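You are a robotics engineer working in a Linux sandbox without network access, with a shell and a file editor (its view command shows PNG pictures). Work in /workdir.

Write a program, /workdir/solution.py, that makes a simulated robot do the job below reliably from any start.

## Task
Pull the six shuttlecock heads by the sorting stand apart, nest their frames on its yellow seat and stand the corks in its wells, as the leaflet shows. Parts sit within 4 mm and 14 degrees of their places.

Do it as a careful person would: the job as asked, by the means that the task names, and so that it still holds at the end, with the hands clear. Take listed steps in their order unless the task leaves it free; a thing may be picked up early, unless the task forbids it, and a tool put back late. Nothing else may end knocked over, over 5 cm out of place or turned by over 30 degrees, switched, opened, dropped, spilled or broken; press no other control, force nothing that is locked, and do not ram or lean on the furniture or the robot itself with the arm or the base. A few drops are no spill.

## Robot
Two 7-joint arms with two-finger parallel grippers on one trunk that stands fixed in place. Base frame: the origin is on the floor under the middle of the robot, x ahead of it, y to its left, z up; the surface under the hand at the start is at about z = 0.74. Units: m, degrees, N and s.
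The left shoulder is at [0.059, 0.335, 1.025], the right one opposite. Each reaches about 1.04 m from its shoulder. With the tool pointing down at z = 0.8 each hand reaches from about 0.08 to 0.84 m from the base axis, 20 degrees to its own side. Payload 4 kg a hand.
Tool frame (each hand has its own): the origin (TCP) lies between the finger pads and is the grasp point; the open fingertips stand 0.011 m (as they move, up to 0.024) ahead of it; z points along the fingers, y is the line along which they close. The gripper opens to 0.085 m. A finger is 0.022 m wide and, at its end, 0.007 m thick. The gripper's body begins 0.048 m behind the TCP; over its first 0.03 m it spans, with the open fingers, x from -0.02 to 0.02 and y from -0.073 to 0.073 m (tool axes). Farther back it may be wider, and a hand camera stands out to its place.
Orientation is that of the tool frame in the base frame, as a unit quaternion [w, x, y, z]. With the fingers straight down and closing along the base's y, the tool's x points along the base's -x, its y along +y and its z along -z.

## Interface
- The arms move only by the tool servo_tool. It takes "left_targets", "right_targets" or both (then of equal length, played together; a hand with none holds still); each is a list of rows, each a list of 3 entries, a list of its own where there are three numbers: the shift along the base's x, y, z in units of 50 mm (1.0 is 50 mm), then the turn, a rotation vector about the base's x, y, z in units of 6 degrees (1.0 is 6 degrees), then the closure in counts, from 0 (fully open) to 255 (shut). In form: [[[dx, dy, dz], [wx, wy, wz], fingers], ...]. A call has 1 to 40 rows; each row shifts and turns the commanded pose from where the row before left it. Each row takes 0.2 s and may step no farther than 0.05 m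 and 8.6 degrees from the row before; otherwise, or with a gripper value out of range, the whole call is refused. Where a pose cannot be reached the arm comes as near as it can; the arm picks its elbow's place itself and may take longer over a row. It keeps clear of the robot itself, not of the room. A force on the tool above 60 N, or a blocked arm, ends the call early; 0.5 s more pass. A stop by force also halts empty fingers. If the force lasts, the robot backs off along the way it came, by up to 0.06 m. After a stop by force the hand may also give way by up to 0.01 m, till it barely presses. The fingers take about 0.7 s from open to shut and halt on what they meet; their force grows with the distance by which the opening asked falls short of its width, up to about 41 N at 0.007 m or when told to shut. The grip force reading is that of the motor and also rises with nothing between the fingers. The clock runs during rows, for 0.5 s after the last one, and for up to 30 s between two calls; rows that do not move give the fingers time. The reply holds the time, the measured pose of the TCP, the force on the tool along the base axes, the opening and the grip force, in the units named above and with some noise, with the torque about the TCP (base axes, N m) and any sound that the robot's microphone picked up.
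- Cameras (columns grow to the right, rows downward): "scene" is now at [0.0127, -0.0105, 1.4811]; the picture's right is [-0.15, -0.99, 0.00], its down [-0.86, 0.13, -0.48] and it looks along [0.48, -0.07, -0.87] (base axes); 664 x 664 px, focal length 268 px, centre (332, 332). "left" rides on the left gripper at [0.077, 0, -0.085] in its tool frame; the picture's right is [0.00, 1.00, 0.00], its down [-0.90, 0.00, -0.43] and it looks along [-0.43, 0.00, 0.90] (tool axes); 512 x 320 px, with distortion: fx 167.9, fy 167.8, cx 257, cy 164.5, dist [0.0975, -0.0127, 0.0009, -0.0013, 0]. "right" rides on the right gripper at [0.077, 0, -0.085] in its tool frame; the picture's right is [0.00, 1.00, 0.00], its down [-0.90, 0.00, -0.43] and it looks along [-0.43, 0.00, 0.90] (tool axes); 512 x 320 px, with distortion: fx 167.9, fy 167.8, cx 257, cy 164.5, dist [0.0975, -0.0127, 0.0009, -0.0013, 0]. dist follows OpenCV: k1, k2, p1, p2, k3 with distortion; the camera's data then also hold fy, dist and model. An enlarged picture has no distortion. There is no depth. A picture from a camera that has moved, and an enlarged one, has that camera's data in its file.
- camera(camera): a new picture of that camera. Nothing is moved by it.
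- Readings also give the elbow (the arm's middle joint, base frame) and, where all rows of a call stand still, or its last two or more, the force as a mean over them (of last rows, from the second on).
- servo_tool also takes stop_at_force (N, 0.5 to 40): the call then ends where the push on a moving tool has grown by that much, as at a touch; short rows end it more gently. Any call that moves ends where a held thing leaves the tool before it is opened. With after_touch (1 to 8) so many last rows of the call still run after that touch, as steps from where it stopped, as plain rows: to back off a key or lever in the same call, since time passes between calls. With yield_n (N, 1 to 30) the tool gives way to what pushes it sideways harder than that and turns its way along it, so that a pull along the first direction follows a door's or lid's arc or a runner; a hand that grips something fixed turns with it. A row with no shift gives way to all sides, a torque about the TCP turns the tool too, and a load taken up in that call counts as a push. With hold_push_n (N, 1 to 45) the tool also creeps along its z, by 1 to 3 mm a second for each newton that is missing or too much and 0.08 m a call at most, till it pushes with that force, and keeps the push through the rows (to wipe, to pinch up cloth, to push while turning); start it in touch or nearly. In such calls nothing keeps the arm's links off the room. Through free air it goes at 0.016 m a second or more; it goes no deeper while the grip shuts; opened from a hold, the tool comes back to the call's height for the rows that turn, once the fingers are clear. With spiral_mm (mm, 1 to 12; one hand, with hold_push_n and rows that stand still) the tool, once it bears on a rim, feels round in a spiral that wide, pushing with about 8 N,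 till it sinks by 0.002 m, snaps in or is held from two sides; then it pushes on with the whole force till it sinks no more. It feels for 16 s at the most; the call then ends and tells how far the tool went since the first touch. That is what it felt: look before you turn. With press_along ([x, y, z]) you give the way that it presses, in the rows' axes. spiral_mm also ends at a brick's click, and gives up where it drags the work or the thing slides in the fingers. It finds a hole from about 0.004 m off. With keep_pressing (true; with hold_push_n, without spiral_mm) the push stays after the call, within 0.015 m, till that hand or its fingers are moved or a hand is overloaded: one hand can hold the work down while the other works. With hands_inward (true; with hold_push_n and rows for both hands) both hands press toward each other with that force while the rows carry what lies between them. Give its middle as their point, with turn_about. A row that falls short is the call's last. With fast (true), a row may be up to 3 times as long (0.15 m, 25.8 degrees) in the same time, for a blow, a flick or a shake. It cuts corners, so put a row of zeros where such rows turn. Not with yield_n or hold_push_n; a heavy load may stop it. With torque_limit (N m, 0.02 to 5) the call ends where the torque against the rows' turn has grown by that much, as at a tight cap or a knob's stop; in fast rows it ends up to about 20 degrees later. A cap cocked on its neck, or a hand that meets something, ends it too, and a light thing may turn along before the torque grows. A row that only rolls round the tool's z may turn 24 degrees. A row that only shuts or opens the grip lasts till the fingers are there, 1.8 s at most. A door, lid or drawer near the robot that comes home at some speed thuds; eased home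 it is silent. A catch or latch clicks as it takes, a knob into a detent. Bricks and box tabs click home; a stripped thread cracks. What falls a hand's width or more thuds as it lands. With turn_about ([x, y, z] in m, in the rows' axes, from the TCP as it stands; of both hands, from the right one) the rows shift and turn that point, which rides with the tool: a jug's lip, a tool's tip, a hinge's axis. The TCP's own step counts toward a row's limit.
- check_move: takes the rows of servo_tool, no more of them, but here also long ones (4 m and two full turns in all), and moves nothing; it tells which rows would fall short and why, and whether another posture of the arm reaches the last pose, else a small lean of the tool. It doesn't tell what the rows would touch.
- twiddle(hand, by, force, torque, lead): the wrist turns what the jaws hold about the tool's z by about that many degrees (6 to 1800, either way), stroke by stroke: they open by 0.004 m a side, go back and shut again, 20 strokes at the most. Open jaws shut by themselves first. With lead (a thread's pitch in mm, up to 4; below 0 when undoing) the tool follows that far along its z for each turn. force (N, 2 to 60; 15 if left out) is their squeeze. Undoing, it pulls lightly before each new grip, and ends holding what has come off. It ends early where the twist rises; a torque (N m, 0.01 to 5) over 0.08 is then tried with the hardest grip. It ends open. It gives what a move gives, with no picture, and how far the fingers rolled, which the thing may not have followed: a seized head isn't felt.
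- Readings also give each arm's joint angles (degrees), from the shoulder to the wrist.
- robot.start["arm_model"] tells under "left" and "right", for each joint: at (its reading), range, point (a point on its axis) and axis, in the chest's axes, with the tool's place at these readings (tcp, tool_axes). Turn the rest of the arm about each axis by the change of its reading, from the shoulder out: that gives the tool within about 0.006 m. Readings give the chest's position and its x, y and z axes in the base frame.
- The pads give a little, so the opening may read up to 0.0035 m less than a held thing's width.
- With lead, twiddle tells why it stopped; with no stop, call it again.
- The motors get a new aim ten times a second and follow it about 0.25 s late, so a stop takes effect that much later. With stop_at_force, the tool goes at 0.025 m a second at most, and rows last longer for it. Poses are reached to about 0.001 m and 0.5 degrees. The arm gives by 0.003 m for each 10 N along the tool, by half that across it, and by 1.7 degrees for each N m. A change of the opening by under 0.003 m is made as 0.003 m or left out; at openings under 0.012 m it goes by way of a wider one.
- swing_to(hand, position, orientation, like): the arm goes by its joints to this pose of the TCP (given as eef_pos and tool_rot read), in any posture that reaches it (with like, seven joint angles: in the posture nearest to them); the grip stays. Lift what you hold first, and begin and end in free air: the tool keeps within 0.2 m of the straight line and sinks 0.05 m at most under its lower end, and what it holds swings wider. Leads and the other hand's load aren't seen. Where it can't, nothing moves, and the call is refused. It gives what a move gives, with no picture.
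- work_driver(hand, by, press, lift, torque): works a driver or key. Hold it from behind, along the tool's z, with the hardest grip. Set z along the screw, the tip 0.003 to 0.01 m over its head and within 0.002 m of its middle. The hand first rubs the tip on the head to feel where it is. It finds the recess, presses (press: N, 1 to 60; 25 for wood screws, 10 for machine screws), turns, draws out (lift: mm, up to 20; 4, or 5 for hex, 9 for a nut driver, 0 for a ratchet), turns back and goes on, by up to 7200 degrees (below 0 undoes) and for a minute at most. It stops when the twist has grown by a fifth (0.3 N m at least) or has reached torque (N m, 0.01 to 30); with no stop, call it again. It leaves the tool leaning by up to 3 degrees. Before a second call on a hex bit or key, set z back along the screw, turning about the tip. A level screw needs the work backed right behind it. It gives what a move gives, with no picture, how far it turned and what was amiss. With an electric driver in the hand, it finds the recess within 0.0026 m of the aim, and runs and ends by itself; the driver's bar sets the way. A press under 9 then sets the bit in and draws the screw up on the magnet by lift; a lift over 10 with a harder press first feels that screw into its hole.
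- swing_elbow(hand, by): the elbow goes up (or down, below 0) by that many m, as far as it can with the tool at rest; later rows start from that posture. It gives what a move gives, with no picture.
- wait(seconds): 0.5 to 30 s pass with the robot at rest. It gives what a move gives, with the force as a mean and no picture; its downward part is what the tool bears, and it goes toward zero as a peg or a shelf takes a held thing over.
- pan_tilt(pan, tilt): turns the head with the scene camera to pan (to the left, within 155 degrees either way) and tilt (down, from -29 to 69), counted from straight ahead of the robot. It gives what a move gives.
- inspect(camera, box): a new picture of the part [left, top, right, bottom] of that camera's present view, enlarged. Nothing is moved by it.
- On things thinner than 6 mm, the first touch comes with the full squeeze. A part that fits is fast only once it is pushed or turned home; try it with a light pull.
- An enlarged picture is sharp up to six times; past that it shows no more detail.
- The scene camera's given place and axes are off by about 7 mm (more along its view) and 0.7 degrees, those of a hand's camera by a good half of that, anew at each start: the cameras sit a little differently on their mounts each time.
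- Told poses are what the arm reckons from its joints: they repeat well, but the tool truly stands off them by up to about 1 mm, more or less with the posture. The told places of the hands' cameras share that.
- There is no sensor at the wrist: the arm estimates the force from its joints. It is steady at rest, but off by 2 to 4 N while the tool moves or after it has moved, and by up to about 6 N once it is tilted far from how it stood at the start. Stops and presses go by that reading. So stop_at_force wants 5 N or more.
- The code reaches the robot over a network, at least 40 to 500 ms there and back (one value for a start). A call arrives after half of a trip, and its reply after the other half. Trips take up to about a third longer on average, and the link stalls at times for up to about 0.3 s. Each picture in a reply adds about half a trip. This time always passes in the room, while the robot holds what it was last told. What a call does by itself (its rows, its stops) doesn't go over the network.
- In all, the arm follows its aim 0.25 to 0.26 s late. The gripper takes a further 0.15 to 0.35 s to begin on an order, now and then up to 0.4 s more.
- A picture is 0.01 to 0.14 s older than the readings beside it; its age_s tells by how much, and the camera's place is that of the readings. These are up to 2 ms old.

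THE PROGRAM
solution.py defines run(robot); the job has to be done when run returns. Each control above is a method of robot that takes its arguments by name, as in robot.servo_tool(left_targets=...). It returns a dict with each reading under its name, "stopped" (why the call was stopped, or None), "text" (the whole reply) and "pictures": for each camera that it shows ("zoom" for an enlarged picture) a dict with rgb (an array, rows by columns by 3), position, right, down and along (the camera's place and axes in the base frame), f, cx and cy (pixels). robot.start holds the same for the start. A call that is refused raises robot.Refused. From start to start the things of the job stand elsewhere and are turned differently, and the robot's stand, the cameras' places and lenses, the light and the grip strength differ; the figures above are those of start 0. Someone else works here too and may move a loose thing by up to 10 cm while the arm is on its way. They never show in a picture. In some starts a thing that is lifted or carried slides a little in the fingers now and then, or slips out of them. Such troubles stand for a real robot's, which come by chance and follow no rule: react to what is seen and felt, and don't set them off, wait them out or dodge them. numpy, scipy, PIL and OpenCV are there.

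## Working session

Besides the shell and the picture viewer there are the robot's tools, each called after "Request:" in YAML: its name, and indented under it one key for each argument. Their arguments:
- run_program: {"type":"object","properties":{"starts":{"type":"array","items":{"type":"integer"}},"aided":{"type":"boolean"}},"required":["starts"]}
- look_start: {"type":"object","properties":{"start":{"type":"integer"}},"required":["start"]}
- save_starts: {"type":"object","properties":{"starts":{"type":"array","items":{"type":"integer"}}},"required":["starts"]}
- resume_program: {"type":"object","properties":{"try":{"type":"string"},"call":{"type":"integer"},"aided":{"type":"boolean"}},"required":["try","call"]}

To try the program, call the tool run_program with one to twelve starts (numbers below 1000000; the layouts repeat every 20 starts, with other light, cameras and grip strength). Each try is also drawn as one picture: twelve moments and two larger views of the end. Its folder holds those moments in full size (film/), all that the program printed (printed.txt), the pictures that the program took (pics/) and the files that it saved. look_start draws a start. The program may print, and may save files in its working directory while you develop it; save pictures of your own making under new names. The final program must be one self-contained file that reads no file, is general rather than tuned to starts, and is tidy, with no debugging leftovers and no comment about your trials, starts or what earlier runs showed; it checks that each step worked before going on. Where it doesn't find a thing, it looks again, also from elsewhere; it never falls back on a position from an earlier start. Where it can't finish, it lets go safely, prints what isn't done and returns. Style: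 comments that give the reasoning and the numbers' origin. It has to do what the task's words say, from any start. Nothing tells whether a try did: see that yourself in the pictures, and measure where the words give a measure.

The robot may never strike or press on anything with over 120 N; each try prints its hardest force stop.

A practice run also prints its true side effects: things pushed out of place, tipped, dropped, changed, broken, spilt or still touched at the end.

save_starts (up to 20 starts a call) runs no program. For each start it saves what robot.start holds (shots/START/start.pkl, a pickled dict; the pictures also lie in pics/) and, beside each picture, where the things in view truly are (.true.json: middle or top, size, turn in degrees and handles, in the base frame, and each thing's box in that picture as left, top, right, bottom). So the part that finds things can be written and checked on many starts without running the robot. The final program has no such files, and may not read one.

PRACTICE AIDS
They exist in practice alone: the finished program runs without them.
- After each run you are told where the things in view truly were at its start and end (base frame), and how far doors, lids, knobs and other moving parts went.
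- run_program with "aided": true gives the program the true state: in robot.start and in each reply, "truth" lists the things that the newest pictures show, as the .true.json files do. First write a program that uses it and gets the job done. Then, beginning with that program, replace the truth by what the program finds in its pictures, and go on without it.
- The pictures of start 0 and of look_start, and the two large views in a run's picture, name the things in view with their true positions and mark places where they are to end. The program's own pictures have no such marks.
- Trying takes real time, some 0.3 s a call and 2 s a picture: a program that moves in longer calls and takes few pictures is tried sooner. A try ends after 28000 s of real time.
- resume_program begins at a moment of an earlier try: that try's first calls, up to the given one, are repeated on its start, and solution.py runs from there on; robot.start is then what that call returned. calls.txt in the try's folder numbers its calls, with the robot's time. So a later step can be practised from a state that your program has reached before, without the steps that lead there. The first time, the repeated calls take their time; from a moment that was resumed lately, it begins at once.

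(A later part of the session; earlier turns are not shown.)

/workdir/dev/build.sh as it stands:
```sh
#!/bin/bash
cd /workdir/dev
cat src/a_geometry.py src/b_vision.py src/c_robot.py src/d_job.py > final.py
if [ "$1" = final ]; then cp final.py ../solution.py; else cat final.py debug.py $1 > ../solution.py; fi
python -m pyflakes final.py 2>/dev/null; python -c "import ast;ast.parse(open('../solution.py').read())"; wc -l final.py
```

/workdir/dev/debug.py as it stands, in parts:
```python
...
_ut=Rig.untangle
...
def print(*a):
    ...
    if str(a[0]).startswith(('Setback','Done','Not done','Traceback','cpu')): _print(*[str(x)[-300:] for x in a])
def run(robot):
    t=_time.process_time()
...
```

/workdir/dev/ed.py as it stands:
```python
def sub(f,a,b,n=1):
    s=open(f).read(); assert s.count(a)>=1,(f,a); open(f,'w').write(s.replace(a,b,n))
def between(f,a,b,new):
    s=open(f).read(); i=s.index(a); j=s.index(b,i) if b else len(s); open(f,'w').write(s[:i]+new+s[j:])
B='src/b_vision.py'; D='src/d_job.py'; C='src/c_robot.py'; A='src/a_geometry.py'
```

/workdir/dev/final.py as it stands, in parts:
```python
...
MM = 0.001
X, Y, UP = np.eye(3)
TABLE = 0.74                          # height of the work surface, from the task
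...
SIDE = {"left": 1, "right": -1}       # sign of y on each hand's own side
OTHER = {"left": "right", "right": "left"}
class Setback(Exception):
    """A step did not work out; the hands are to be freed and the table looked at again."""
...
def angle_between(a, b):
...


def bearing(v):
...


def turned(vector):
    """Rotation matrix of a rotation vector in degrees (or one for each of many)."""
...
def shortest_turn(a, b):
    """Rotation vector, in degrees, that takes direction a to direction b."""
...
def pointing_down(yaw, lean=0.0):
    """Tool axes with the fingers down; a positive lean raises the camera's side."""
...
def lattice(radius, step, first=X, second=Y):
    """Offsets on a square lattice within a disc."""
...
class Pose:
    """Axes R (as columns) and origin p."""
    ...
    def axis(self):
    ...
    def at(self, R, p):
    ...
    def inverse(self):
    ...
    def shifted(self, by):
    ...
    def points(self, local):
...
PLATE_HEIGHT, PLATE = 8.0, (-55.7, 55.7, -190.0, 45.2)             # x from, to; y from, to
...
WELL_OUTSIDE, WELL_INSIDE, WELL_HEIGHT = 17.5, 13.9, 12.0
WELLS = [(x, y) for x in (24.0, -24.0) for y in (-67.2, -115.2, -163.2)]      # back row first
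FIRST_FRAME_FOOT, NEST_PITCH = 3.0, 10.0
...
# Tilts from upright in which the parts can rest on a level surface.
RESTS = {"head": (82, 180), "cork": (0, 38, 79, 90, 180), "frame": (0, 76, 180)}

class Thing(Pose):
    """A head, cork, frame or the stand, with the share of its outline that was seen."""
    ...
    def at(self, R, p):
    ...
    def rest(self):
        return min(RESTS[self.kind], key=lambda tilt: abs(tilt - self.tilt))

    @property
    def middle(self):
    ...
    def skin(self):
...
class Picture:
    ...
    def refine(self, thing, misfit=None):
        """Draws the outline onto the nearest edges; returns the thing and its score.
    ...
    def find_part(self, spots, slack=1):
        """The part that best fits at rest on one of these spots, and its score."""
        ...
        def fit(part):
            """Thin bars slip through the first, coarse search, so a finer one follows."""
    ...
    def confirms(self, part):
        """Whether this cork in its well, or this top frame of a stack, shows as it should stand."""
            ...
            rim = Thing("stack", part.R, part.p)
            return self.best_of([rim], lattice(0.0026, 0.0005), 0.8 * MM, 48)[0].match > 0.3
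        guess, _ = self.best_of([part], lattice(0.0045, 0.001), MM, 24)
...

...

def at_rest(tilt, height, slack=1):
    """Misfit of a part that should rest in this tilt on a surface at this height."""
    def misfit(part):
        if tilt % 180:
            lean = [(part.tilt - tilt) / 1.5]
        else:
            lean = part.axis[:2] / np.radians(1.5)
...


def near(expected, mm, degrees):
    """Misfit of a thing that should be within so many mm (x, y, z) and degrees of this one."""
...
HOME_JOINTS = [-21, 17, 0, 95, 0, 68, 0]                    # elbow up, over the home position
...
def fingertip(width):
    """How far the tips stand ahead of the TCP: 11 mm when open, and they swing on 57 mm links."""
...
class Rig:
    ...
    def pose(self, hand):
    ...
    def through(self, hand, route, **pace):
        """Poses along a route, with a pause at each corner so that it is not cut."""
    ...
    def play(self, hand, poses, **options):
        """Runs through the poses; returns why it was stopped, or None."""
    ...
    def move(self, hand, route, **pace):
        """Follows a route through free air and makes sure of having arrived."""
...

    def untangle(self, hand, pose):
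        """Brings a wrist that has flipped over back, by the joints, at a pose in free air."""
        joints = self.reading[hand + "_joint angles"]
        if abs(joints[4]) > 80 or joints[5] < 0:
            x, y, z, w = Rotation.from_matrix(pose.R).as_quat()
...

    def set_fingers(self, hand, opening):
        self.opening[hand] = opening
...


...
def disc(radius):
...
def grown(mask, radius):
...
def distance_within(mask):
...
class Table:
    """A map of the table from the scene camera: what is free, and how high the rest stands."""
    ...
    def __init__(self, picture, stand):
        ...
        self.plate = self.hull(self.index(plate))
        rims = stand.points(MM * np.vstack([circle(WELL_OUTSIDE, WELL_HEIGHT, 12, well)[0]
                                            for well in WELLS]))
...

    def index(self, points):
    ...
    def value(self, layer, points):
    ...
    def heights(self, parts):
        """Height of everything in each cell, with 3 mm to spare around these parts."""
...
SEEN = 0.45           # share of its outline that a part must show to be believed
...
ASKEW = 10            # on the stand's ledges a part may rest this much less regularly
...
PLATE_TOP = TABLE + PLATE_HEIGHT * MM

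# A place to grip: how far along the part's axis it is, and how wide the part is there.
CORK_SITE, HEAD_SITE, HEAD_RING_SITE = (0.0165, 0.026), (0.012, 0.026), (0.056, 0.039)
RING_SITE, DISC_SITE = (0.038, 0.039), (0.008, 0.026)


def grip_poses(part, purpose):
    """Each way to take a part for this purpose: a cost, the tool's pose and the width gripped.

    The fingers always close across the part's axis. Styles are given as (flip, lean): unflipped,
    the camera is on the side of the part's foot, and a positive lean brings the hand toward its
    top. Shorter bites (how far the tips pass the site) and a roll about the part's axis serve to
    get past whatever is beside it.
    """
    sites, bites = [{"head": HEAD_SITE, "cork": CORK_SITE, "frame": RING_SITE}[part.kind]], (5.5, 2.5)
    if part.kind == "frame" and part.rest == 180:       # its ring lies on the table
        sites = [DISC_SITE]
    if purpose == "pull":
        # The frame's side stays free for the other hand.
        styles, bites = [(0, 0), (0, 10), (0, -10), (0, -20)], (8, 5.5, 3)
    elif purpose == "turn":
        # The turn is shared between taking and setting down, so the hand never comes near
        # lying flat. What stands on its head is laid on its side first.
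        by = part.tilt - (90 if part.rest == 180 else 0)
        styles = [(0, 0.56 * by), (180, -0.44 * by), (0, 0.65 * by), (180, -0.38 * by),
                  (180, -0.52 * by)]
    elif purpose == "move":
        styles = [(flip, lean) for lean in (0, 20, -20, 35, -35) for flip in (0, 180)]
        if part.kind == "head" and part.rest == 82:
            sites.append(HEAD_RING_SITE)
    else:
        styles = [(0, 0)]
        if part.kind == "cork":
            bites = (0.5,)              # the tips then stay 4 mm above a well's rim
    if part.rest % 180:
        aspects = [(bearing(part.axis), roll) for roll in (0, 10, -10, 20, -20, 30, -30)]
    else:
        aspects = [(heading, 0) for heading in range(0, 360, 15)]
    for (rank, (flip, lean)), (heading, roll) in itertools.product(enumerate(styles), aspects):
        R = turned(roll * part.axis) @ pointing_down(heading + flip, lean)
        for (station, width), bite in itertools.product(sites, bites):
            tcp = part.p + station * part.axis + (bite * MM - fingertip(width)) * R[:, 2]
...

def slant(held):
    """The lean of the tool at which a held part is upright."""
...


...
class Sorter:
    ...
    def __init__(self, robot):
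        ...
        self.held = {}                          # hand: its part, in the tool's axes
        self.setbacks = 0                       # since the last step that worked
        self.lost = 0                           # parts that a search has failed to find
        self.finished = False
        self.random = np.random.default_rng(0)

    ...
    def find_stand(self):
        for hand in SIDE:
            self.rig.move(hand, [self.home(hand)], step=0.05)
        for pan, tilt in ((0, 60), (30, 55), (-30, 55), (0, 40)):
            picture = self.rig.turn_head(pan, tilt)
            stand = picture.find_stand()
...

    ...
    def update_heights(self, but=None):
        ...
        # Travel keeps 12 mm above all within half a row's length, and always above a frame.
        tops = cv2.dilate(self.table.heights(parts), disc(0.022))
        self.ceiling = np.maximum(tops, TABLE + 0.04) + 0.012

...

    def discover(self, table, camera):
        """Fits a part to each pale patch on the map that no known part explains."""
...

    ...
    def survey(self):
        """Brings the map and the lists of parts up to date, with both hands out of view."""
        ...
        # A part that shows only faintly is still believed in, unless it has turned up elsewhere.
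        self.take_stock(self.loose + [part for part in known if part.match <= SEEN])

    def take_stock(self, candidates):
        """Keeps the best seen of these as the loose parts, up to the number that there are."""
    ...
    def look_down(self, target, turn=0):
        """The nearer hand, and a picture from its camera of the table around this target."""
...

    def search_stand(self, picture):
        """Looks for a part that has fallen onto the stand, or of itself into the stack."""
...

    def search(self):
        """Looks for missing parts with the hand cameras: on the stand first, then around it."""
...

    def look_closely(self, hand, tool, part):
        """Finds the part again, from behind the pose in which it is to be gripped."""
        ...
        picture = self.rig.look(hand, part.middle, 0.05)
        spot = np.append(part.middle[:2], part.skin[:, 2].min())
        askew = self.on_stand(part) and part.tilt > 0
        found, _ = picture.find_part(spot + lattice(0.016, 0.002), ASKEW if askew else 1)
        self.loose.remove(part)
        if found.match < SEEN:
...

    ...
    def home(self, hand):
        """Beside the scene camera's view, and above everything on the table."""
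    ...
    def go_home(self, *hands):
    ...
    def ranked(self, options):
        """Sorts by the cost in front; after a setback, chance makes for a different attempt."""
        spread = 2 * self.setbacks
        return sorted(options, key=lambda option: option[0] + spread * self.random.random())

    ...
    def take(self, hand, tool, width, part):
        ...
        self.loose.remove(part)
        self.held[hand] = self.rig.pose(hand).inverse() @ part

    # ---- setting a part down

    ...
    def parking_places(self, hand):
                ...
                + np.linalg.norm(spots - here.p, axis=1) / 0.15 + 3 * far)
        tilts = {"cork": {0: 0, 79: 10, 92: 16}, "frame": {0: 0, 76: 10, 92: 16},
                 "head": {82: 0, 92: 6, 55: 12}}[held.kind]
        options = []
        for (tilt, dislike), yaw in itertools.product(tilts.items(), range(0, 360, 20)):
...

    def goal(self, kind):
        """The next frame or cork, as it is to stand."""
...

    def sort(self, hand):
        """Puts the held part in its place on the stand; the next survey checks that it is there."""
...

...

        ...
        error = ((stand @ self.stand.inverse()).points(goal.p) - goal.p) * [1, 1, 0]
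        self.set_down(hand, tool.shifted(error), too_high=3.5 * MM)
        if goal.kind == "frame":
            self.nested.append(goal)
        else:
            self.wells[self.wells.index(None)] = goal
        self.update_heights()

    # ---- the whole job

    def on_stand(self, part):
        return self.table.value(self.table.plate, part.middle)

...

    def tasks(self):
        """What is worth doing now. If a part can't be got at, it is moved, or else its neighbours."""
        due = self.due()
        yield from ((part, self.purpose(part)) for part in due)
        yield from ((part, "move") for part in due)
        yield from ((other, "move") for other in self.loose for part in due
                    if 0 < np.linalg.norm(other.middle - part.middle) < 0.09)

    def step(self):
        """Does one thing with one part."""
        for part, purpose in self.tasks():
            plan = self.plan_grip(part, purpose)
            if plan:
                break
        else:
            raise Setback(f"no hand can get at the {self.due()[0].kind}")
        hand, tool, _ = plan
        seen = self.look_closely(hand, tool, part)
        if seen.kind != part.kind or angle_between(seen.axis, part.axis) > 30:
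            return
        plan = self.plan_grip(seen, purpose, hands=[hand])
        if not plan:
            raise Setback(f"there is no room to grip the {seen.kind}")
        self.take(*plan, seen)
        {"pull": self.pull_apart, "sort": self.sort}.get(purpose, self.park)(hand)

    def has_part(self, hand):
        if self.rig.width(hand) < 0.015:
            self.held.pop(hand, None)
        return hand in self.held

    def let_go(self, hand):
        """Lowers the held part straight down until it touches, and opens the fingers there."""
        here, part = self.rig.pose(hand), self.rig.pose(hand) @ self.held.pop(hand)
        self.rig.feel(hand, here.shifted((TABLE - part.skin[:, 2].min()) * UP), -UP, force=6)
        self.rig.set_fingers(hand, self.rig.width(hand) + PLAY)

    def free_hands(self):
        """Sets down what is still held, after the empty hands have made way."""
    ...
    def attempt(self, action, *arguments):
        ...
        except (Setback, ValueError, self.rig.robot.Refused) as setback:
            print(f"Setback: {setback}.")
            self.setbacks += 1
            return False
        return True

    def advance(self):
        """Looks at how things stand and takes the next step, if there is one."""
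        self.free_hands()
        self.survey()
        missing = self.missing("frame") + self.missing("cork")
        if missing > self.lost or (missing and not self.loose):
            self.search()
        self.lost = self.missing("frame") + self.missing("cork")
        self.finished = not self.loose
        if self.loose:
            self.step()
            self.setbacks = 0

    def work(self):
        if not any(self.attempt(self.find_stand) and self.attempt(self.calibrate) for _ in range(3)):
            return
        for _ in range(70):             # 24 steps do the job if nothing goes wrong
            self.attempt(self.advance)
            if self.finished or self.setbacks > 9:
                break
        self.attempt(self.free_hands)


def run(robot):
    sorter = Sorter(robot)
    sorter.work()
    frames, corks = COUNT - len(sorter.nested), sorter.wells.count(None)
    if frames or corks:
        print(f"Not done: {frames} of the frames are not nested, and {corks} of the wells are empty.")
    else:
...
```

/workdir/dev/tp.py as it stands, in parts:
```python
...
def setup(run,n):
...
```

```bash
cd /workdir/dev; cp -r src src_bak2; python - <<'EOF'
exec(open('ed.py').read())
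# 1. start posture
sub(C,'''        """Brings a wrist that has flipped over back, by the joints, at a pose in free air."""
        joints = self.reading[hand + "_joint angles"]
        if abs(joints[4]) > 80 or joints[5] < 0:''','''        """Brings a shoulder or wrist that is flipped over back, at a pose in free air."""
        joints = self.reading[hand + "_joint angles"]
        if abs(joints[0]) > 80 or abs(joints[4]) > 80 or joints[5] < 0:''')
sub(D,'''            self.rig.move(hand, [self.home(hand)], step=0.05)
''','''            self.rig.move(hand, [self.home(hand)], step=0.05)
            self.rig.untangle(hand, self.home(hand))
''')
# 2. cork rests
sub(A,'"cork": (0, 38, 79, 90, 180)','"cork": (0, 38, 62, 79, 90, 180)')
sub(B,'''        if tilt % 180:
            lean = [(part.tilt - tilt) / 1.5]
''','''        if tilt % 180:                  # a cork's dome can come to rest at almost any tilt
            lean = [(part.tilt - tilt) / (6 if part.kind == "cork" else 1.5)]
''')
EOF
grep -n "HOME\|j\[4\]" debug.py; python - <<'EOF'
import glob,pickle
for f in sorted(glob.glob('/workdir/shots/*/start.pkl')):
    s=pickle.load(open(f,'rb')); print(f.split('/')[-2],[round(x) for x in s['left_joint angles']],[round(x) for x in s['right_joint angles']],[round(x,2) for x in s['left_eef_pos']],[round(x,2) for x in s['right_eef_pos']])
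EOF
```

```text
47:    if abs(j[4])>40 or j[5]<30: print('   HOME posture',hand,j)
0 [-9, 31, -44, 84, 22, 74, 144] [-10, 32, -47, 81, 24, 77, 142] [0.51, 0.19, 0.99] [0.51, -0.18, 1.01]
1 [-3, 32, -41, 75, 20, 81, 143] [-12, 32, -48, 84, 24, 75, 142] [0.52, 0.16, 1.03] [0.51, -0.19, 1.0]
10 [-35, 44, -76, 83, 43, 85, 141] [3, 22, -37, 82, 13, 81, 140] [0.53, 0.3, 1.0] [0.44, -0.12, 1.06]
10310 [43, 22, 69, 85, -21, 87, -154] [20, 22, -19, 76, 7, 83, 142] [0.47, 0.36, 1.08] [0.45, -0.09, 1.07]
11 [10, 32, 38, 77, -19, 78, -152] [40, 19, -4, 87, 2, 75, 135] [0.55, 0.44, 1.01] [0.38, -0.03, 1.03]
11311 [1, 34, 43, 76, -23, 79, -139] [45, 21, -1, 82, 0, 77, 134] [0.53, 0.53, 1.0] [0.38, -0.0, 1.04]
12 [5, 34, -33, 76, 18, 75, 142] [-39, 39, -70, 82, 37, 84, 150] [0.53, 0.12, 0.99] [0.53, -0.34, 1.01]
12312 [0, 24, -42, 84, 16, 78, 136] [-37, 30, -75, 81, 29, 90, 144] [0.44, 0.12, 1.04] [0.47, -0.27, 1.09]
13 [23, 41, 65, 75, -36, 86, -142] [41, 20, -4, 90, 2, 69, 135] [0.57, 0.42, 1.01] [0.38, -0.03, 1.0]
1301 [-5, 21, -24, 85, 9, 76, 160] [-13, 30, -50, 78, 23, 82, 144] [0.49, 0.24, 1.03] [0.51, -0.19, 1.04]
13313 [118, -40, 74, 93, 39, 97, 137] [12, 36, -29, 68, 17, 80, 141] [0.42, 0.34, 1.09] [0.54, -0.09, 1.0]
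14 [-4, 28, -35, 82, 16, 75, 148] [-41, 39, -84, 92, 39, 85, 135] [0.51, 0.18, 1.01] [0.46, -0.28, 1.02]
14314 [-26, 41, -72, 89, 40, 79, 130] [-20, 19, -59, 86, 17, 84, 141] [0.5, 0.22, 0.98] [0.42, -0.18, 1.08]
15 [24, 21, 50, 93, -16, 74, -151] [26, 23, -13, 72, 5, 85, 142] [0.47, 0.42, 1.02] [0.46, -0.06, 1.07]
15315 [-42, 31, -68, 91, 30, 78, 151] [2, 35, -39, 74, 22, 79, 140] [0.48, 0.32, 1.01] [0.53, -0.13, 1.0]
16 [-42, 27, -72, 88, 26, 83, 149] [7, 20, -32, 78, 10, 84, 142] [0.45, 0.3, 1.06] [0.44, -0.12, 1.08]
16316 [35, 25, 52, 93, -21, 72, -159] [-11, 31, -49, 78, 23, 82, 143] [0.5, 0.33, 0.99] [0.51, -0.18, 1.04]
17 [13, 24, -28, 81, 11, 78, 139] [-47, 36, -88, 90, 36, 89, 139] [0.45, 0.09, 1.04] [0.45, -0.31, 1.06]
17317 [-11, 20, -50, 86, 15, 81, 140] [-40, 40, -83, 92, 40, 84, 134] [0.43, 0.16, 1.07] [0.47, -0.28, 1.01]
18 [-13, 24, -39, 81, 15, 80, 153] [-3, 19, -40, 85, 13, 80, 142] [0.49, 0.23, 1.05] [0.43, -0.15, 1.06]
18318 [-38, 42, -71, 83, 40, 83, 147] [11, 23, -30, 82, 12, 78, 139] [0.53, 0.33, 1.0] [0.45, -0.1, 1.04]
19 [-20, 28, -50, 88, 22, 74, 147] [-39, 37, -81, 88, 36, 86, 137] [0.49, 0.24, 1.01] [0.47, -0.27, 1.04]
2 [0, 33, -39, 75, 21, 79, 142] [40, 30, 66, 88, -27, 80, -152] [0.53, 0.14, 1.01] [0.5, -0.34, 1.02]
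2302 [14, 24, -27, 82, 11, 76, 138] [-37, 37, -80, 88, 37, 85, 136] [0.45, 0.09, 1.03] [0.47, -0.27, 1.03]
3 [-9, 31, -43, 84, 22, 74, 144] [-28, 31, -69, 79, 29, 88, 142] [0.51, 0.19, 0.99] [0.49, -0.24, 1.07]
300 [-12, 24, -36, 90, 15, 71, 154] [-26, 27, -54, 92, 23, 73, 148] [0.49, 0.24, 1.0] [0.48, -0.26, 1.0]
3303 [-17, 32, -52, 88, 25, 73, 142] [-6, 34, -45, 81, 24, 74, 140] [0.5, 0.21, 0.99] [0.52, -0.16, 0.99]
4 [13, 17, 34, 91, -10, 75, -158] [44, 21, -1, 88, 0, 71, 135] [0.47, 0.42, 1.03] [0.38, -0.01, 1.01]
4304 [-37, 18, -53, 94, 15, 75, 161] [35, 16, -9, 83, 2, 81, 136] [0.45, 0.31, 1.04] [0.37, -0.05, 1.07]
5 [-12, 28, -42, 86, 19, 73, 148] [-16, 31, -52, 85, 24, 76, 143] [0.5, 0.21, 1.0] [0.5, -0.21, 1.01]
5305 [-40, 47, -78, 84, 46, 86, 142] [-22, 33, -58, 87, 28, 76, 140] [0.53, 0.33, 0.99] [0.5, -0.22, 1.0]
6 [13, 20, -25, 78, 8, 84, 143] [-38, 33, -78, 86, 32, 87, 141] [0.45, 0.11, 1.08] [0.47, -0.27, 1.06]
6306 [-1, 18, -36, 86, 11, 80, 144] [-40, 33, -80, 85, 32, 89, 142] [0.43, 0.15, 1.06] [0.46, -0.28, 1.07]
7 [-5, 16, -38, 87, 10, 80, 146] [-13, 16, -46, 87, 11, 82, 147] [0.43, 0.17, 1.07] [0.42, -0.18, 1.08]
7307 [-25, 23, -49, 89, 18, 76, 154] [-26, 32, -61, 89, 28, 76, 142] [0.47, 0.26, 1.03] [0.49, -0.24, 1.0]
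77007 [140, -47, 84, 91, 47, 93, 125] [-30, 33, -69, 86, 31, 82, 140] [0.48, 0.26, 1.03] [0.49, -0.24, 1.03]
8 [-32, 36, -66, 81, 33, 84, 146] [4, 19, -34, 79, 11, 85, 143] [0.52, 0.29, 1.02] [0.44, -0.13, 1.09]
8308 [124, -41, 77, 92, 40, 97, 135] [3, 22, -38, 83, 13, 80, 139] [0.44, 0.33, 1.08] [0.44, -0.12, 1.05]
9 [22, 38, 60, 78, -32, 82, -144] [44, 17, 0, 80, 0, 83, 136] [0.56, 0.42, 1.0] [0.37, -0.03, 1.08]
9309 [30, 28, 53, 78, -22, 84, -159] [44, 17, 0, 78, 0, 84, 136] [0.53, 0.34, 1.05] [0.38, -0.02, 1.08]
```

```bash
cd /workdir/dev; python - <<'EOF'
exec(open('ed.py').read())
between(C,'    def untangle(self','    def set_fingers','''    def untangle(self, hand, home):
        """Swings an arm whose shoulder or wrist is flipped over into its usual posture at home."""
        if np.abs(np.subtract(self.reading[hand + "_joint angles"], HOME_JOINTS)).max() > 80:
            x, y, z, w = Rotation.from_matrix(home.R).as_quat()
            self.reading = self.robot.swing_to(hand=hand, position=home.p.tolist(),
                                               orientation=[w, x, y, z], like=HOME_JOINTS)

''')
sub(D,'''            self.rig.move(hand, [self.home(hand)], step=0.05)
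            self.rig.untangle(hand, self.home(hand))
''','''            # An arm may start out flipped over, and then falls short until it is untangled.
            self.rig.play(hand, self.rig.through(hand, [self.home(hand)], step=0.05))
            self.rig.untangle(hand, self.home(hand))
            self.rig.move(hand, [self.home(hand)], step=0.05)
''')
sub('debug.py',"    if abs(j[4])>40 or j[5]<30: print('   HOME posture',hand,j)\n    _ut(s,hand,pose)","    t=s.reading['time']; _ut(s,hand,pose)\n    if np.abs(np.subtract(j,HOME_JOINTS)).max()>60: print('   HOME posture',hand,j,'->',s.reading[hand+'_joint angles'],s.reading['time']-t)")

# 3. progress
sub(D,'''        self.setbacks = 0                       # since the last step that worked
''','''        self.to_do = np.inf                     # steps that were left at the last survey
        self.stalled = 0                        # rounds since that number last fell
''')
sub(D,'''        """Sorts by the cost in front; after a setback, chance makes for a different attempt."""
        spread = 2 * self.setbacks
''','''        """Sorts by the cost in front; when the work stalls, chance makes for a new approach."""
        spread = 2 * self.stalled
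''')
sub(D,'''            print(f"Setback: {setback}.")
            self.setbacks += 1
''','''            print(f"Setback: {setback}.")
''')
between(D,'    def tasks(self):','    def has_part','''    def tasks(self):
        """What is worth doing now. A part that is hemmed in is moved, or else its neighbours."""
        due = self.due()
        yield from ((part, self.purpose(part)) for part in due)
        yield from ((part, "move") for part in due)
        yield from ((other, "move") for other in self.loose for part in due
                    if 0 < np.linalg.norm(other.middle - part.middle) < 0.09)
        yield from ((part, self.purpose(part)) for part in self.loose
                    if self.purpose(part) != "move")

    def choose(self):
        """The first task that a hand can get at: the part, the purpose, the hand and its grip."""
        for part, purpose in self.tasks():
            plan = self.plan_grip(part, purpose)
            if plan:
                return part, purpose, *plan[:2]
        raise Setback(f"no hand can get at the {self.due()[0].kind}")

    def step(self):
        """Does one thing with one part. Where the close look tells otherwise, it counts."""
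        for _ in range(3):
            part, purpose, hand, tool = self.choose()
            self.go_home(OTHER[hand])
            seen = self.look_closely(hand, tool, part)
            same = (seen.kind == part.kind and self.purpose(seen) == self.purpose(part)
                    and angle_between(seen.axis, part.axis) < 30)
            plan = same and self.plan_grip(seen, purpose, hands=[hand])
            if plan:
                break
            self.update_heights()
        else:
            raise Setback(f"no grip on the {seen.kind} holds up to a close look")
        if purpose == "move":
            self.update_heights()       # its old place counts as taken, so it gets a new one
        self.take(*plan, seen)
        {"pull": self.pull_apart, "sort": self.sort}.get(purpose, self.park)(hand)

''')
between(D,'    def advance(self):','def run(robot)','''    def advance(self):
        """Looks at how things stand and takes the next step, if there is one."""
        self.stalled += 1
        self.free_hands()
        self.survey()
        missing = self.missing("frame") + self.missing("cork")
        if missing > self.lost or (missing and not self.loose):
            self.search()
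        self.lost = self.missing("frame") + self.missing("cork")
        # A part is sorted in one step, or stood up first; a head makes two such parts.
        to_do = 3 * self.lost + sum(5 if part.kind == "head" else 1 + bool(part.rest)
                                    for part in self.loose)
        if to_do < self.to_do:
            self.stalled = 0
        self.to_do = to_do
        if self.loose:
            self.step()

    def work(self):
        if not any(self.attempt(self.find_stand) and self.attempt(self.calibrate) for _ in range(3)):
            return
        for _ in range(70):             # 24 steps do the job if nothing goes wrong
            self.attempt(self.advance)
            if self.to_do == 0 or self.stalled > (9 if self.loose else 1):
                break
        self.attempt(self.free_hands)


''')
sub(D,'''        self.finished = False
''','')
# 5. ghosts
sub(D,'''[part for part in known if part.match <= SEEN])''','''[part for part in known if SEEN / 2 < part.match <= SEEN])''')
EOF
grep -n "setbacks\|finished" src/*.py debug.py inj.py tp.py
```

```text
(no output)
```

```bash
cd /workdir/dev; python - <<'EOF'
exec(open('ed.py').read())
sub(D,'''            self.go_home(OTHER[hand])
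            seen = self.look_closely''','''            seen = self.look_closely''')
sub(D,'''                break
            self.update_heights()
        else:
            raise Setback(f"no grip''','''                break
            self.update_heights()
            self.go_home(hand)
        else:
            raise Setback(f"no grip''')
sub(D,'''        self.to_do = to_do
''','''        self.to_do, self.finished = to_do, not self.loose
''')
sub(D,'''            if self.to_do == 0 or self.stalled > (9 if self.loose else 1):''','''            if self.finished or self.stalled > 9:''')
sub(D,'''        self.random = np''','''        self.finished = False
        self.random = np''')

# 4. stack count
sub(B,'0.8 * MM, 48)[0].match > 0.3','0.8 * MM, 48)[0].match > 0.55')
between(D,'    def goal(self, kind):','    def sort(self','''    def on_seat(self, level):
        """The frame that has this many others under it."""
        foot = [0, 0, FIRST_FRAME_FOOT + NEST_PITCH * level]
        return Thing("frame", np.eye(3), self.stand.points(MM * np.array(foot)))

    def goal(self, kind):
        """The next frame or cork, as it is to stand."""
        if kind == "frame":
            return self.on_seat(len(self.nested))
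        foot = [*WELLS[self.wells.index(None)], 0]
        return Thing("cork", np.eye(3), self.stand.points(MM * np.array(foot)))

''')
sub(D,'''        self.set_down(hand, tool.shifted(error), too_high=3.5 * MM)
        if goal.kind == "frame":
            self.nested.append(goal)
        else:
            self.wells''','''        if goal.kind == "frame":
            # The touch counts the stack anew: a frame that went missing may be in it.
            hidden = self.missing("frame") - 1
            frame = self.set_down(hand, tool.shifted(error), (3.5 + NEST_PITCH * hidden) * MM)
            level = round((frame.p - self.on_seat(0).p)[2] / (NEST_PITCH * MM))
            self.nested = [self.on_seat(under) for under in range(max(level, 0) + 1)]
        else:
            self.set_down(hand, tool.shifted(error), 3.5 * MM)
            self.wells''')
EOF
grep -h "down .* frame" /workdir/runs/019_start20/log.txt | tail -6; grep -h "down .* frame" /workdir/runs/019_start41/log.txt | tail -6;  grep -h "down .* cork" /workdir/runs/019_start41/log.txt | tail -6
```

```text
  down left frame m[470.7  23.2 770.5] t0 h-110 q0.53 low 750.5 lean 2 [-11.6, -11.5]
  down right frame m[470.4  22.7 780.4] t0 h161 q0.64 low 760.4 lean 2 None
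  down left frame m[469.1  21.9 791.4] t0 h104 q0.55 low 771.4 lean 3 None
  down right frame m[471.   22.4 800.5] t0 h157 q0.57 low 780.5 lean 3 None
  down left frame m[469.5  21.6 811. ] t0 h166 q0.49 low 790.9 lean 1 None
  down left frame m[470.1  23.  820.1] t0 h53 q0.55 low 800.1 lean 2 None
  down right frame m[469.5  23.1 769.4] t0 h-9 q0.56 low 749.4 lean 2 [-10.4, -10.4]
  down left frame m[470.4  22.3 781.3] t0 h-2 q0.48 low 761.3 lean 3 None
  down right frame m[470.   22.5 790.1] t0 h-151 q0.63 low 770.1 lean 2 None
  down right frame m[469.8  23.2 800.9] t0 h-173 q0.62 low 780.8 lean 2 None
  down left frame m[469.8  22.7 810.4] t0 h-2 q0.56 low 790.4 lean 2 None
  down right frame m[470.5  22.8 820.1] t0 h87 q0.62 low 800.1 lean 2 None
  down right cork m[495.2 -45.2 759.1] t1 h152 q0.91 low 747.6 lean 1 [-4.7, -4.7]
  down right cork m[494.6 -92.6 759.3] t0 h-105 q0.94 low 747.8 lean 1 [-4.1, -4.1]
  down left cork m[ 493.3 -140.2  759.8] t0 h84 q0.96 low 748.3 lean 1 None
  down left cork m[445.6 -44.4 759.6] t0 h103 q0.96 low 748.1 lean 1 [-4.3, -4.3]
  down right cork m[446.6 -93.1 759.6] t0 h-32 q0.92 low 748.0 lean 1 [-3.8, -3.8]
  down left cork m[ 445.6 -140.5  759.9] t1 h-43 q0.96 low 748.3 lean 1 [-4.3, -4.3]
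```

```bash
cd /workdir/dev; python - <<'EOF'
exec(open('ed.py').read())
# Stereo
sub(B,'''def at_rest(tilt''','''class Stereo(Picture):
    """Pictures from different sides, used as one; together they also tell a part's height."""

    def __init__(self, pictures):
        self.pictures = pictures

    def pixel_size(self, point):
        return max(picture.pixel_size(point) for picture in self.pictures)

    def evidence(self, *arguments):
        return map(sum, zip(*(picture.evidence(*arguments) for picture in self.pictures)))

    def edge_offsets(self, *arguments):
        each = (picture.edge_offsets(*arguments) for picture in self.pictures)
        return map(np.concatenate, zip(*each))


def at_rest(tilt''')
sub(A,'''        return min(RESTS[self.kind], key=lambda tilt: abs(tilt - self.tilt))
''','''        if self.kind == "cork" and self.tilt < 30:      # a well lets it lean by up to 27 degrees
            return 0
        return min(RESTS[self.kind], key=lambda tilt: abs(tilt - self.tilt))
''')
sub(C,'''        rims = stand.points''','''        self.ledges = grown(self.plate, 0.012)      # where a part may rest on or against the stand
        rims = stand.points''')
sub(D,'self.table.value(self.table.plate, part.middle)','self.table.value(self.table.ledges, part.middle)')
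sub(D,'''        self.take_stock(self.loose + [part for part in known if SEEN / 2 < part.match <= SEEN])
''','''        # One view cannot locate a part on the stand: that is left to the search.
        faint = [part for part in known if SEEN / 2 < part.match <= SEEN]
        self.take_stock([part for part in self.loose + faint if not self.on_stand(part)])
''')
between(D,'    def search_stand(self','    def look_closely','''    def search_stand(self):
        """Looks for parts that have fallen onto the stand, or of themselves into their place."""
        views = Stereo([self.look_down(self.stand_middle, turn)[1] for turn in (90, -90)])
        for goal in [self.goal(kind) for kind in ("frame", "cork") if self.missing(kind) > 0]:
            if self.purpose(goal) == "sort" and views.confirms(goal):
                self.note_sorted(goal)
        spots = self.table.CELLS[::2, ::2][self.table.ledges[::2, ::2]] * [1, 1, 0]
        while self.lacking():
            known = self.loose + self.sorted_parts
            for part in known:
                spots = spots[np.linalg.norm((spots - part.middle)[:, :2], axis=1) > 0.022]
            levels = PLATE_TOP + MM * np.array([-PLATE_HEIGHT, 0, WELL_HEIGHT / 2, WELL_HEIGHT])
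            part, _ = max((views.find_part(spots + level * UP, ASKEW) for level in levels),
                          key=lambda fit: fit[1])
            if part.match < SEEN or self.missing(part.kind) < 1 or any(map(part.overlaps, known)):
                return
            self.loose.append(part)

    def search(self):
        """Looks for missing parts with the hand cameras: on the stand first, then around it."""
        self.search_stand()
        self.take_stock(self.loose)
        for x, y in ((-0.1, 0.24), (-0.1, -0.24), (-0.17, 0), (0.04, 0.26), (0.04, -0.26)):
            if self.lacking():
                hand, picture = self.look_down(self.stand_middle + [x, y, 0])
                self.discover(Table(picture, self.stand), hand)
                self.take_stock(self.loose)
        self.go_home(*SIDE)

''')
sub(D,'''    def discover(self''','''    def lacking(self):
        return self.missing("frame") + self.missing("cork")

    def discover(self''')
sub(D,'''        missing = self.missing("frame") + self.missing("cork")
        if missing > self.lost or (missing and not self.loose):
            self.search()
        self.lost = self.missing("frame") + self.missing("cork")
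''','''        if self.lacking() > (self.lost if self.loose else 0):
            self.search()
        self.lost = self.lacking()
''')
sub(D,'''        spot = np.append(part.middle[:2], part.skin[:, 2].min())
        askew = self.on_stand(part) and part.tilt > 0
        found, _ = picture.find_part(spot + lattice(0.016, 0.002), ASKEW if askew else 1)
''','''        if self.on_stand(part):         # it has just been located from two sides
            found, _ = picture.refine(part, near(part, [2, 2, 0.5], 5))
        else:
            found, _ = picture.find_part(np.append(part.middle[:2], TABLE) + lattice(0.016, 0.002))
''')
sub(D,'''    def sort(self, hand):''','''    def note_sorted(self, part):
        if part.kind == "frame":
            level = round((part.p - self.on_seat(0).p)[2] / (NEST_PITCH * MM))
            self.nested = [self.on_seat(under) for under in range(max(level, 0) + 1)]
        else:
            self.wells[self.wells.index(None)] = self.goal("cork")

    def sort(self, hand):''')
between(D,'''        if goal.kind == "frame":
            # The touch counts''','''        self.update_heights()

    # ---- the whole job''','''        # A frame that went missing may be in the stack; the touch then counts it.
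        hidden = self.missing("frame") - 1 if goal.kind == "frame" else 0
        self.note_sorted(self.set_down(hand, tool.shifted(error), (3.5 + NEST_PITCH * hidden) * MM))
''')
sub(D,'''        tops = cv2.dilate(self.table.heights(parts), disc(0.022))
''','''        # Frames that are not accounted for might be in the stack.
        parts += [self.on_seat(len(self.nested) + k) for k in range(self.missing("frame"))]
        tops = cv2.dilate(self.table.heights(parts), disc(0.022))
''')
# 6. grips
between(D,'# A place to grip:','def slant(held)','''# A place to grip: how far along the part's axis it is, and how wide the part is there.
CORK_SITE, DOME_SITE = (0.0165, 0.026), (0.012, 0.026)
RING_SITE, DISC_SITE, HEAD_RING_SITE = (0.038, 0.039), (0.008, 0.026), (0.056, 0.039)


def grip_poses(part, purpose):
    """Each way to take a part for this purpose: a cost, the tool's pose and the width gripped.

    The fingers always close across the part's axis. Styles are given as (flip, lean): unflipped,
    the camera is on the side of the part's foot, and a positive lean brings the hand toward its
    top. Shorter bites (how many mm the tips pass the site) and a roll about the part's axis
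    serve to get past whatever is beside it.
    """
    if part.rest == 180:                # its wide end is too near the table
        sites = [DISC_SITE if part.kind == "frame" else DOME_SITE]
    else:
        sites = [{"head": DOME_SITE, "cork": CORK_SITE, "frame": RING_SITE}[part.kind]]
    bites = (5.5, 2.5)
    if purpose == "pull":
        # The frame's side stays free for the other hand.
        styles, bites = [(0, 0), (0, 10), (0, -10), (0, -20)], (8, 5.5, 3)
    elif purpose == "turn":
        # The turn is shared between taking and setting down, so the hand never comes near
        # lying flat. What stands on its head is laid on its side first.
        by = part.tilt - (90 if part.rest == 180 else 0)
        styles = [(0, 0.56 * by), (180, -0.44 * by), (0, 0.65 * by), (180, -0.38 * by),
                  (180, -0.52 * by)]
    elif purpose == "move":
        styles = [(flip, lean) for lean in (0, 20, -20, 35, -35) for flip in (0, 180)]
        if part.kind == "head" and part.rest == 82:
            sites.append(HEAD_RING_SITE)
        if part.kind == "cork":
            bites += (0, -3)            # for one that has sunk into a well
    else:
        styles = [(0, 0)]
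        if part.kind == "cork":
            bites = (0.5,)              # the tips then stay 4 mm above a well's rim
    if part.rest % 180:
        aspects = [(abs(roll) / 6, bearing(part.axis), roll)
                   for roll in (0, 10, -10, 20, -20, 30, -30)]
    else:
        # The pads right a standing part if they close along the way that it leans.
        aspects = [(10 * abs(part.axis @ turned(heading * UP) @ X), heading, 0)
                   for heading in range(0, 360, 15)]
    for (rank, (flip, lean)), (cost, heading, roll) in itertools.product(enumerate(styles), aspects):
        R = turned(roll * part.axis) @ pointing_down(heading + flip, lean)
        for (station, width), bite in itertools.product(sites, bites):
            tcp = part.p + station * part.axis + (bite * MM - fingertip(width)) * R[:, 2]
            yield cost + 0.3 * rank + 0.6 * (bites[0] - bite), Pose(R, tcp), width


''')
sub(D,'''        self.held[hand] = self.rig.pose(hand).inverse() @ part

''','''        held = self.rig.pose(hand).inverse() @ part
        squared = held.at(turned(shortest_turn(held.axis, held.axis * [1, 0, 1])) @ held.R, held.p)
        self.held[hand] = squared.shifted(held.middle - squared.middle)

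''')
sub(D,'''        tilts = {"cork": {0: 0, 79: 10, 92: 16}, "frame": {0: 0, 76: 10, 92: 16},
                 "head": {82: 0, 92: 6, 55: 12}}[held.kind]
''','''        tilts = {"cork": {0: 0, 79: 10, 92: 16, 180: 30}, "frame": {0: 0, 76: 10, 92: 16, 180: 30},
                 "head": {82: 0, 92: 6, 55: 12, 180: 30}}[held.kind]
''')
EOF
grep -n "HEAD_SITE" src/*.py *.py | grep -v final.py | head; sed -n 1,40p tp.py; python - <<'EOF'
import json,glob,numpy as np
f=glob.glob('/workdir/shots/0/pics/*scene.true.json')[0]; print(json.dumps(json.load(open(f)))[:900])
EOF
```

```text
exec(open('rp.py').read())
import re
from numpy import array
class Bot:
    Refused=RuntimeError
    def __init__(s,n): s.start=load(f'../shots/{n}/start.pkl')
def setup(run,n):
    d=f'../runs/{run}_start{n}'; l=open(d+'/log.txt').readline()
    s=Sorter(Bot(n)); m=re.match(r't\d+ stand \[(.*?)\] (\S+) (\{.*)',l)
    s.stand=Thing('stand',turned(float(m[2])*UP),np.array(m[1].split(),float)/1000)
    s.rig.correction={k:Pose(Rotation.from_rotvec(v[1]/1000).as_matrix(),v[0]/1000) for k,v in eval(m[3]).items()}
    zs=sorted(glob.glob(d+'/pics/*_zoom.json')); f=[z for z in zs if abs(json.load(open(z))['position'][2]-1.48)<0.05][0][:-5]
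    s.table=Table(Picture(shot(f),s.rig.correction['scene']),s.stand)
    T=json.load(open(f'/workdir/shots/{n}/pics/000_scene.true.json'))['things']
    for c in T:
        if c['name']=='used cork':
            h=resting('head',82,c['yaw'],np.array([0,0,TABLE])); s.loose.append(h.shifted((c['centre']-h.points([0,0,0.0115]))*[1,1,0]))
    for p in s.loose: s.table.explain(p)
    s.table.settle(); s.update_heights()
    for h in SIDE:
        p=s.home(h); s.rig.reading[h+'_eef_pos']=p.p; x,y,z,w=Rotation.from_matrix(p.R).as_quat(); s.rig.reading[h+'_tool_rot']=[w,x,y,z]
    return s
def best(s,part,purpose):
    s.update_heights(but=part); g=next(s.grips(part,purpose),None)
    if not g: return None
    hand,tool,w=g; held=tool.inverse()@part
    return '%s slant%.0f roll%.0f w%.0f bite%.1f'%(hand[0],slant(held),np.degrees(np.arcsin(tool.R[2,1])),w*1000,1000*(fingertip(w)-held.points([0,0,0.012 if w<0.03 else 0.056])[2]))
if __name__=='__main__':
  ims=[]
  for n in (1,2,3,4,5,6):
    s=setup('015',n); t=time.time(); print(n,[best(s,p,'pull') or ('MOVE',best(s,p,'move')) for p in s.loose],'%.1f'%(time.time()-t))
    im=cv2.applyColorMap(np.uint8(np.clip((s.heights-TABLE)/0.12,0,1)**0.6*255),cv2.COLORMAP_JET)[::-1,::-1][110:420,130:620].copy(); ims.append(im)
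    rng=np.random.default_rng(n); base=list(s.loose); res={'pull':0,'move':0,'none':0}
    for k in range(120):
        i=rng.integers(6); a=rng.uniform(0,6.28); spot=np.append(base[i].middle[:2]+rng.uniform(0.03,0.1)*np.array([np.cos(a),np.sin(a)]),TABLE)
        p=resting('head',82,rng.uniform(0,360),spot); s.loose=base[:i]+base[i+1:]; s.update_heights()
        if (s.table.value(s.heights,p.skin)>TABLE).any() or not s.table.value(s.table.top,p.skin).all(): continue
        s.loose.append(p); r='pull' if best(s,p,'pull') else 'move' if best(s,p,'move') else 'none'; res[r]+=1
        if r!='pull':
            for c in s.table.index(p.skin): cv2.circle(im,(int(749-c[1]-130),int(449-c[0]-110)),0,(255,255,255) if r=='none' else (255,0,255))
{"time_s": 0.0, "things": [{"name": "used cork", "centre": [0.43, 0.195, 0.753], "size": [0.026, 0.026, 0.023], "yaw": -63.0, "tilt": 82, "foot_top_z": [0.738, 0.767], "box": [241, 335, 251, 344]}, {"name": "used frame", "centre": [0.442, 0.171, 0.757], "size": [0.039, 0.039, 0.04], "yaw": -63.0, "tilt": 82, "foot_top_z": [0.734, 0.779], "box": [247, 327, 262, 341]}, {"name": "used cork", "centre": [0.321, 0.098, 0.753], "size": [0.026, 0.026, 0.023], "yaw": 97.0, "tilt": 82, "foot_top_z": [0.738, 0.767], "box": [274, 365, 283, 374]}, {"name": "used frame", "centre": [0.318, 0.124, 0.757], "size": [0.039, 0.039, 0.04], "yaw": 97.0, "tilt": 82, "foot_top_z": [0.734, 0.779], "box": [261, 365, 276, 379]}, {"name": "used cork", "centre": [0.338, 0.013, 0.753], "size": [0.026, 0.026, 0.023], "yaw": -54.0, "tilt": 82, "foot_top_z": [0.738, 0.767], "box": [303, 354, 314, 364]}, {"name": "used f
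```

```bash
cd /workdir/dev; ./build.sh; python - <<'EOF'
exec(open('tp.py').read().split("if __name__")[0])
for run,ns in (('015',range(1,7)),('016',range(7,14)),('017',range(14,20))):
  for n in ns:
    try: s=setup(run,n)
    except Exception as e: print(n,'skip'); continue
    D=distance_within(~s.table.plate); print(n,round(1000*min(s.table.value(D,p.middle) for p in s.loose)),[best(s,p,'pull') is not None for p in s.loose].count(True),end=' | ')
EOF
```

```text
1641 final.py
1 24 6 | 2 46 6 | 3 20 6 | 4 18 6 | 5 26 6 | 6 71 6 | 7 50 6 | 8 26 6 | 9 32 6 | 10 32 6 | 11 42 6 | 12 50 6 | 13 skip
14 58 6 | 15 36 6 | 16 62 6 | 17 42 6 | 18 26 6 | 19 36 6 | 
```

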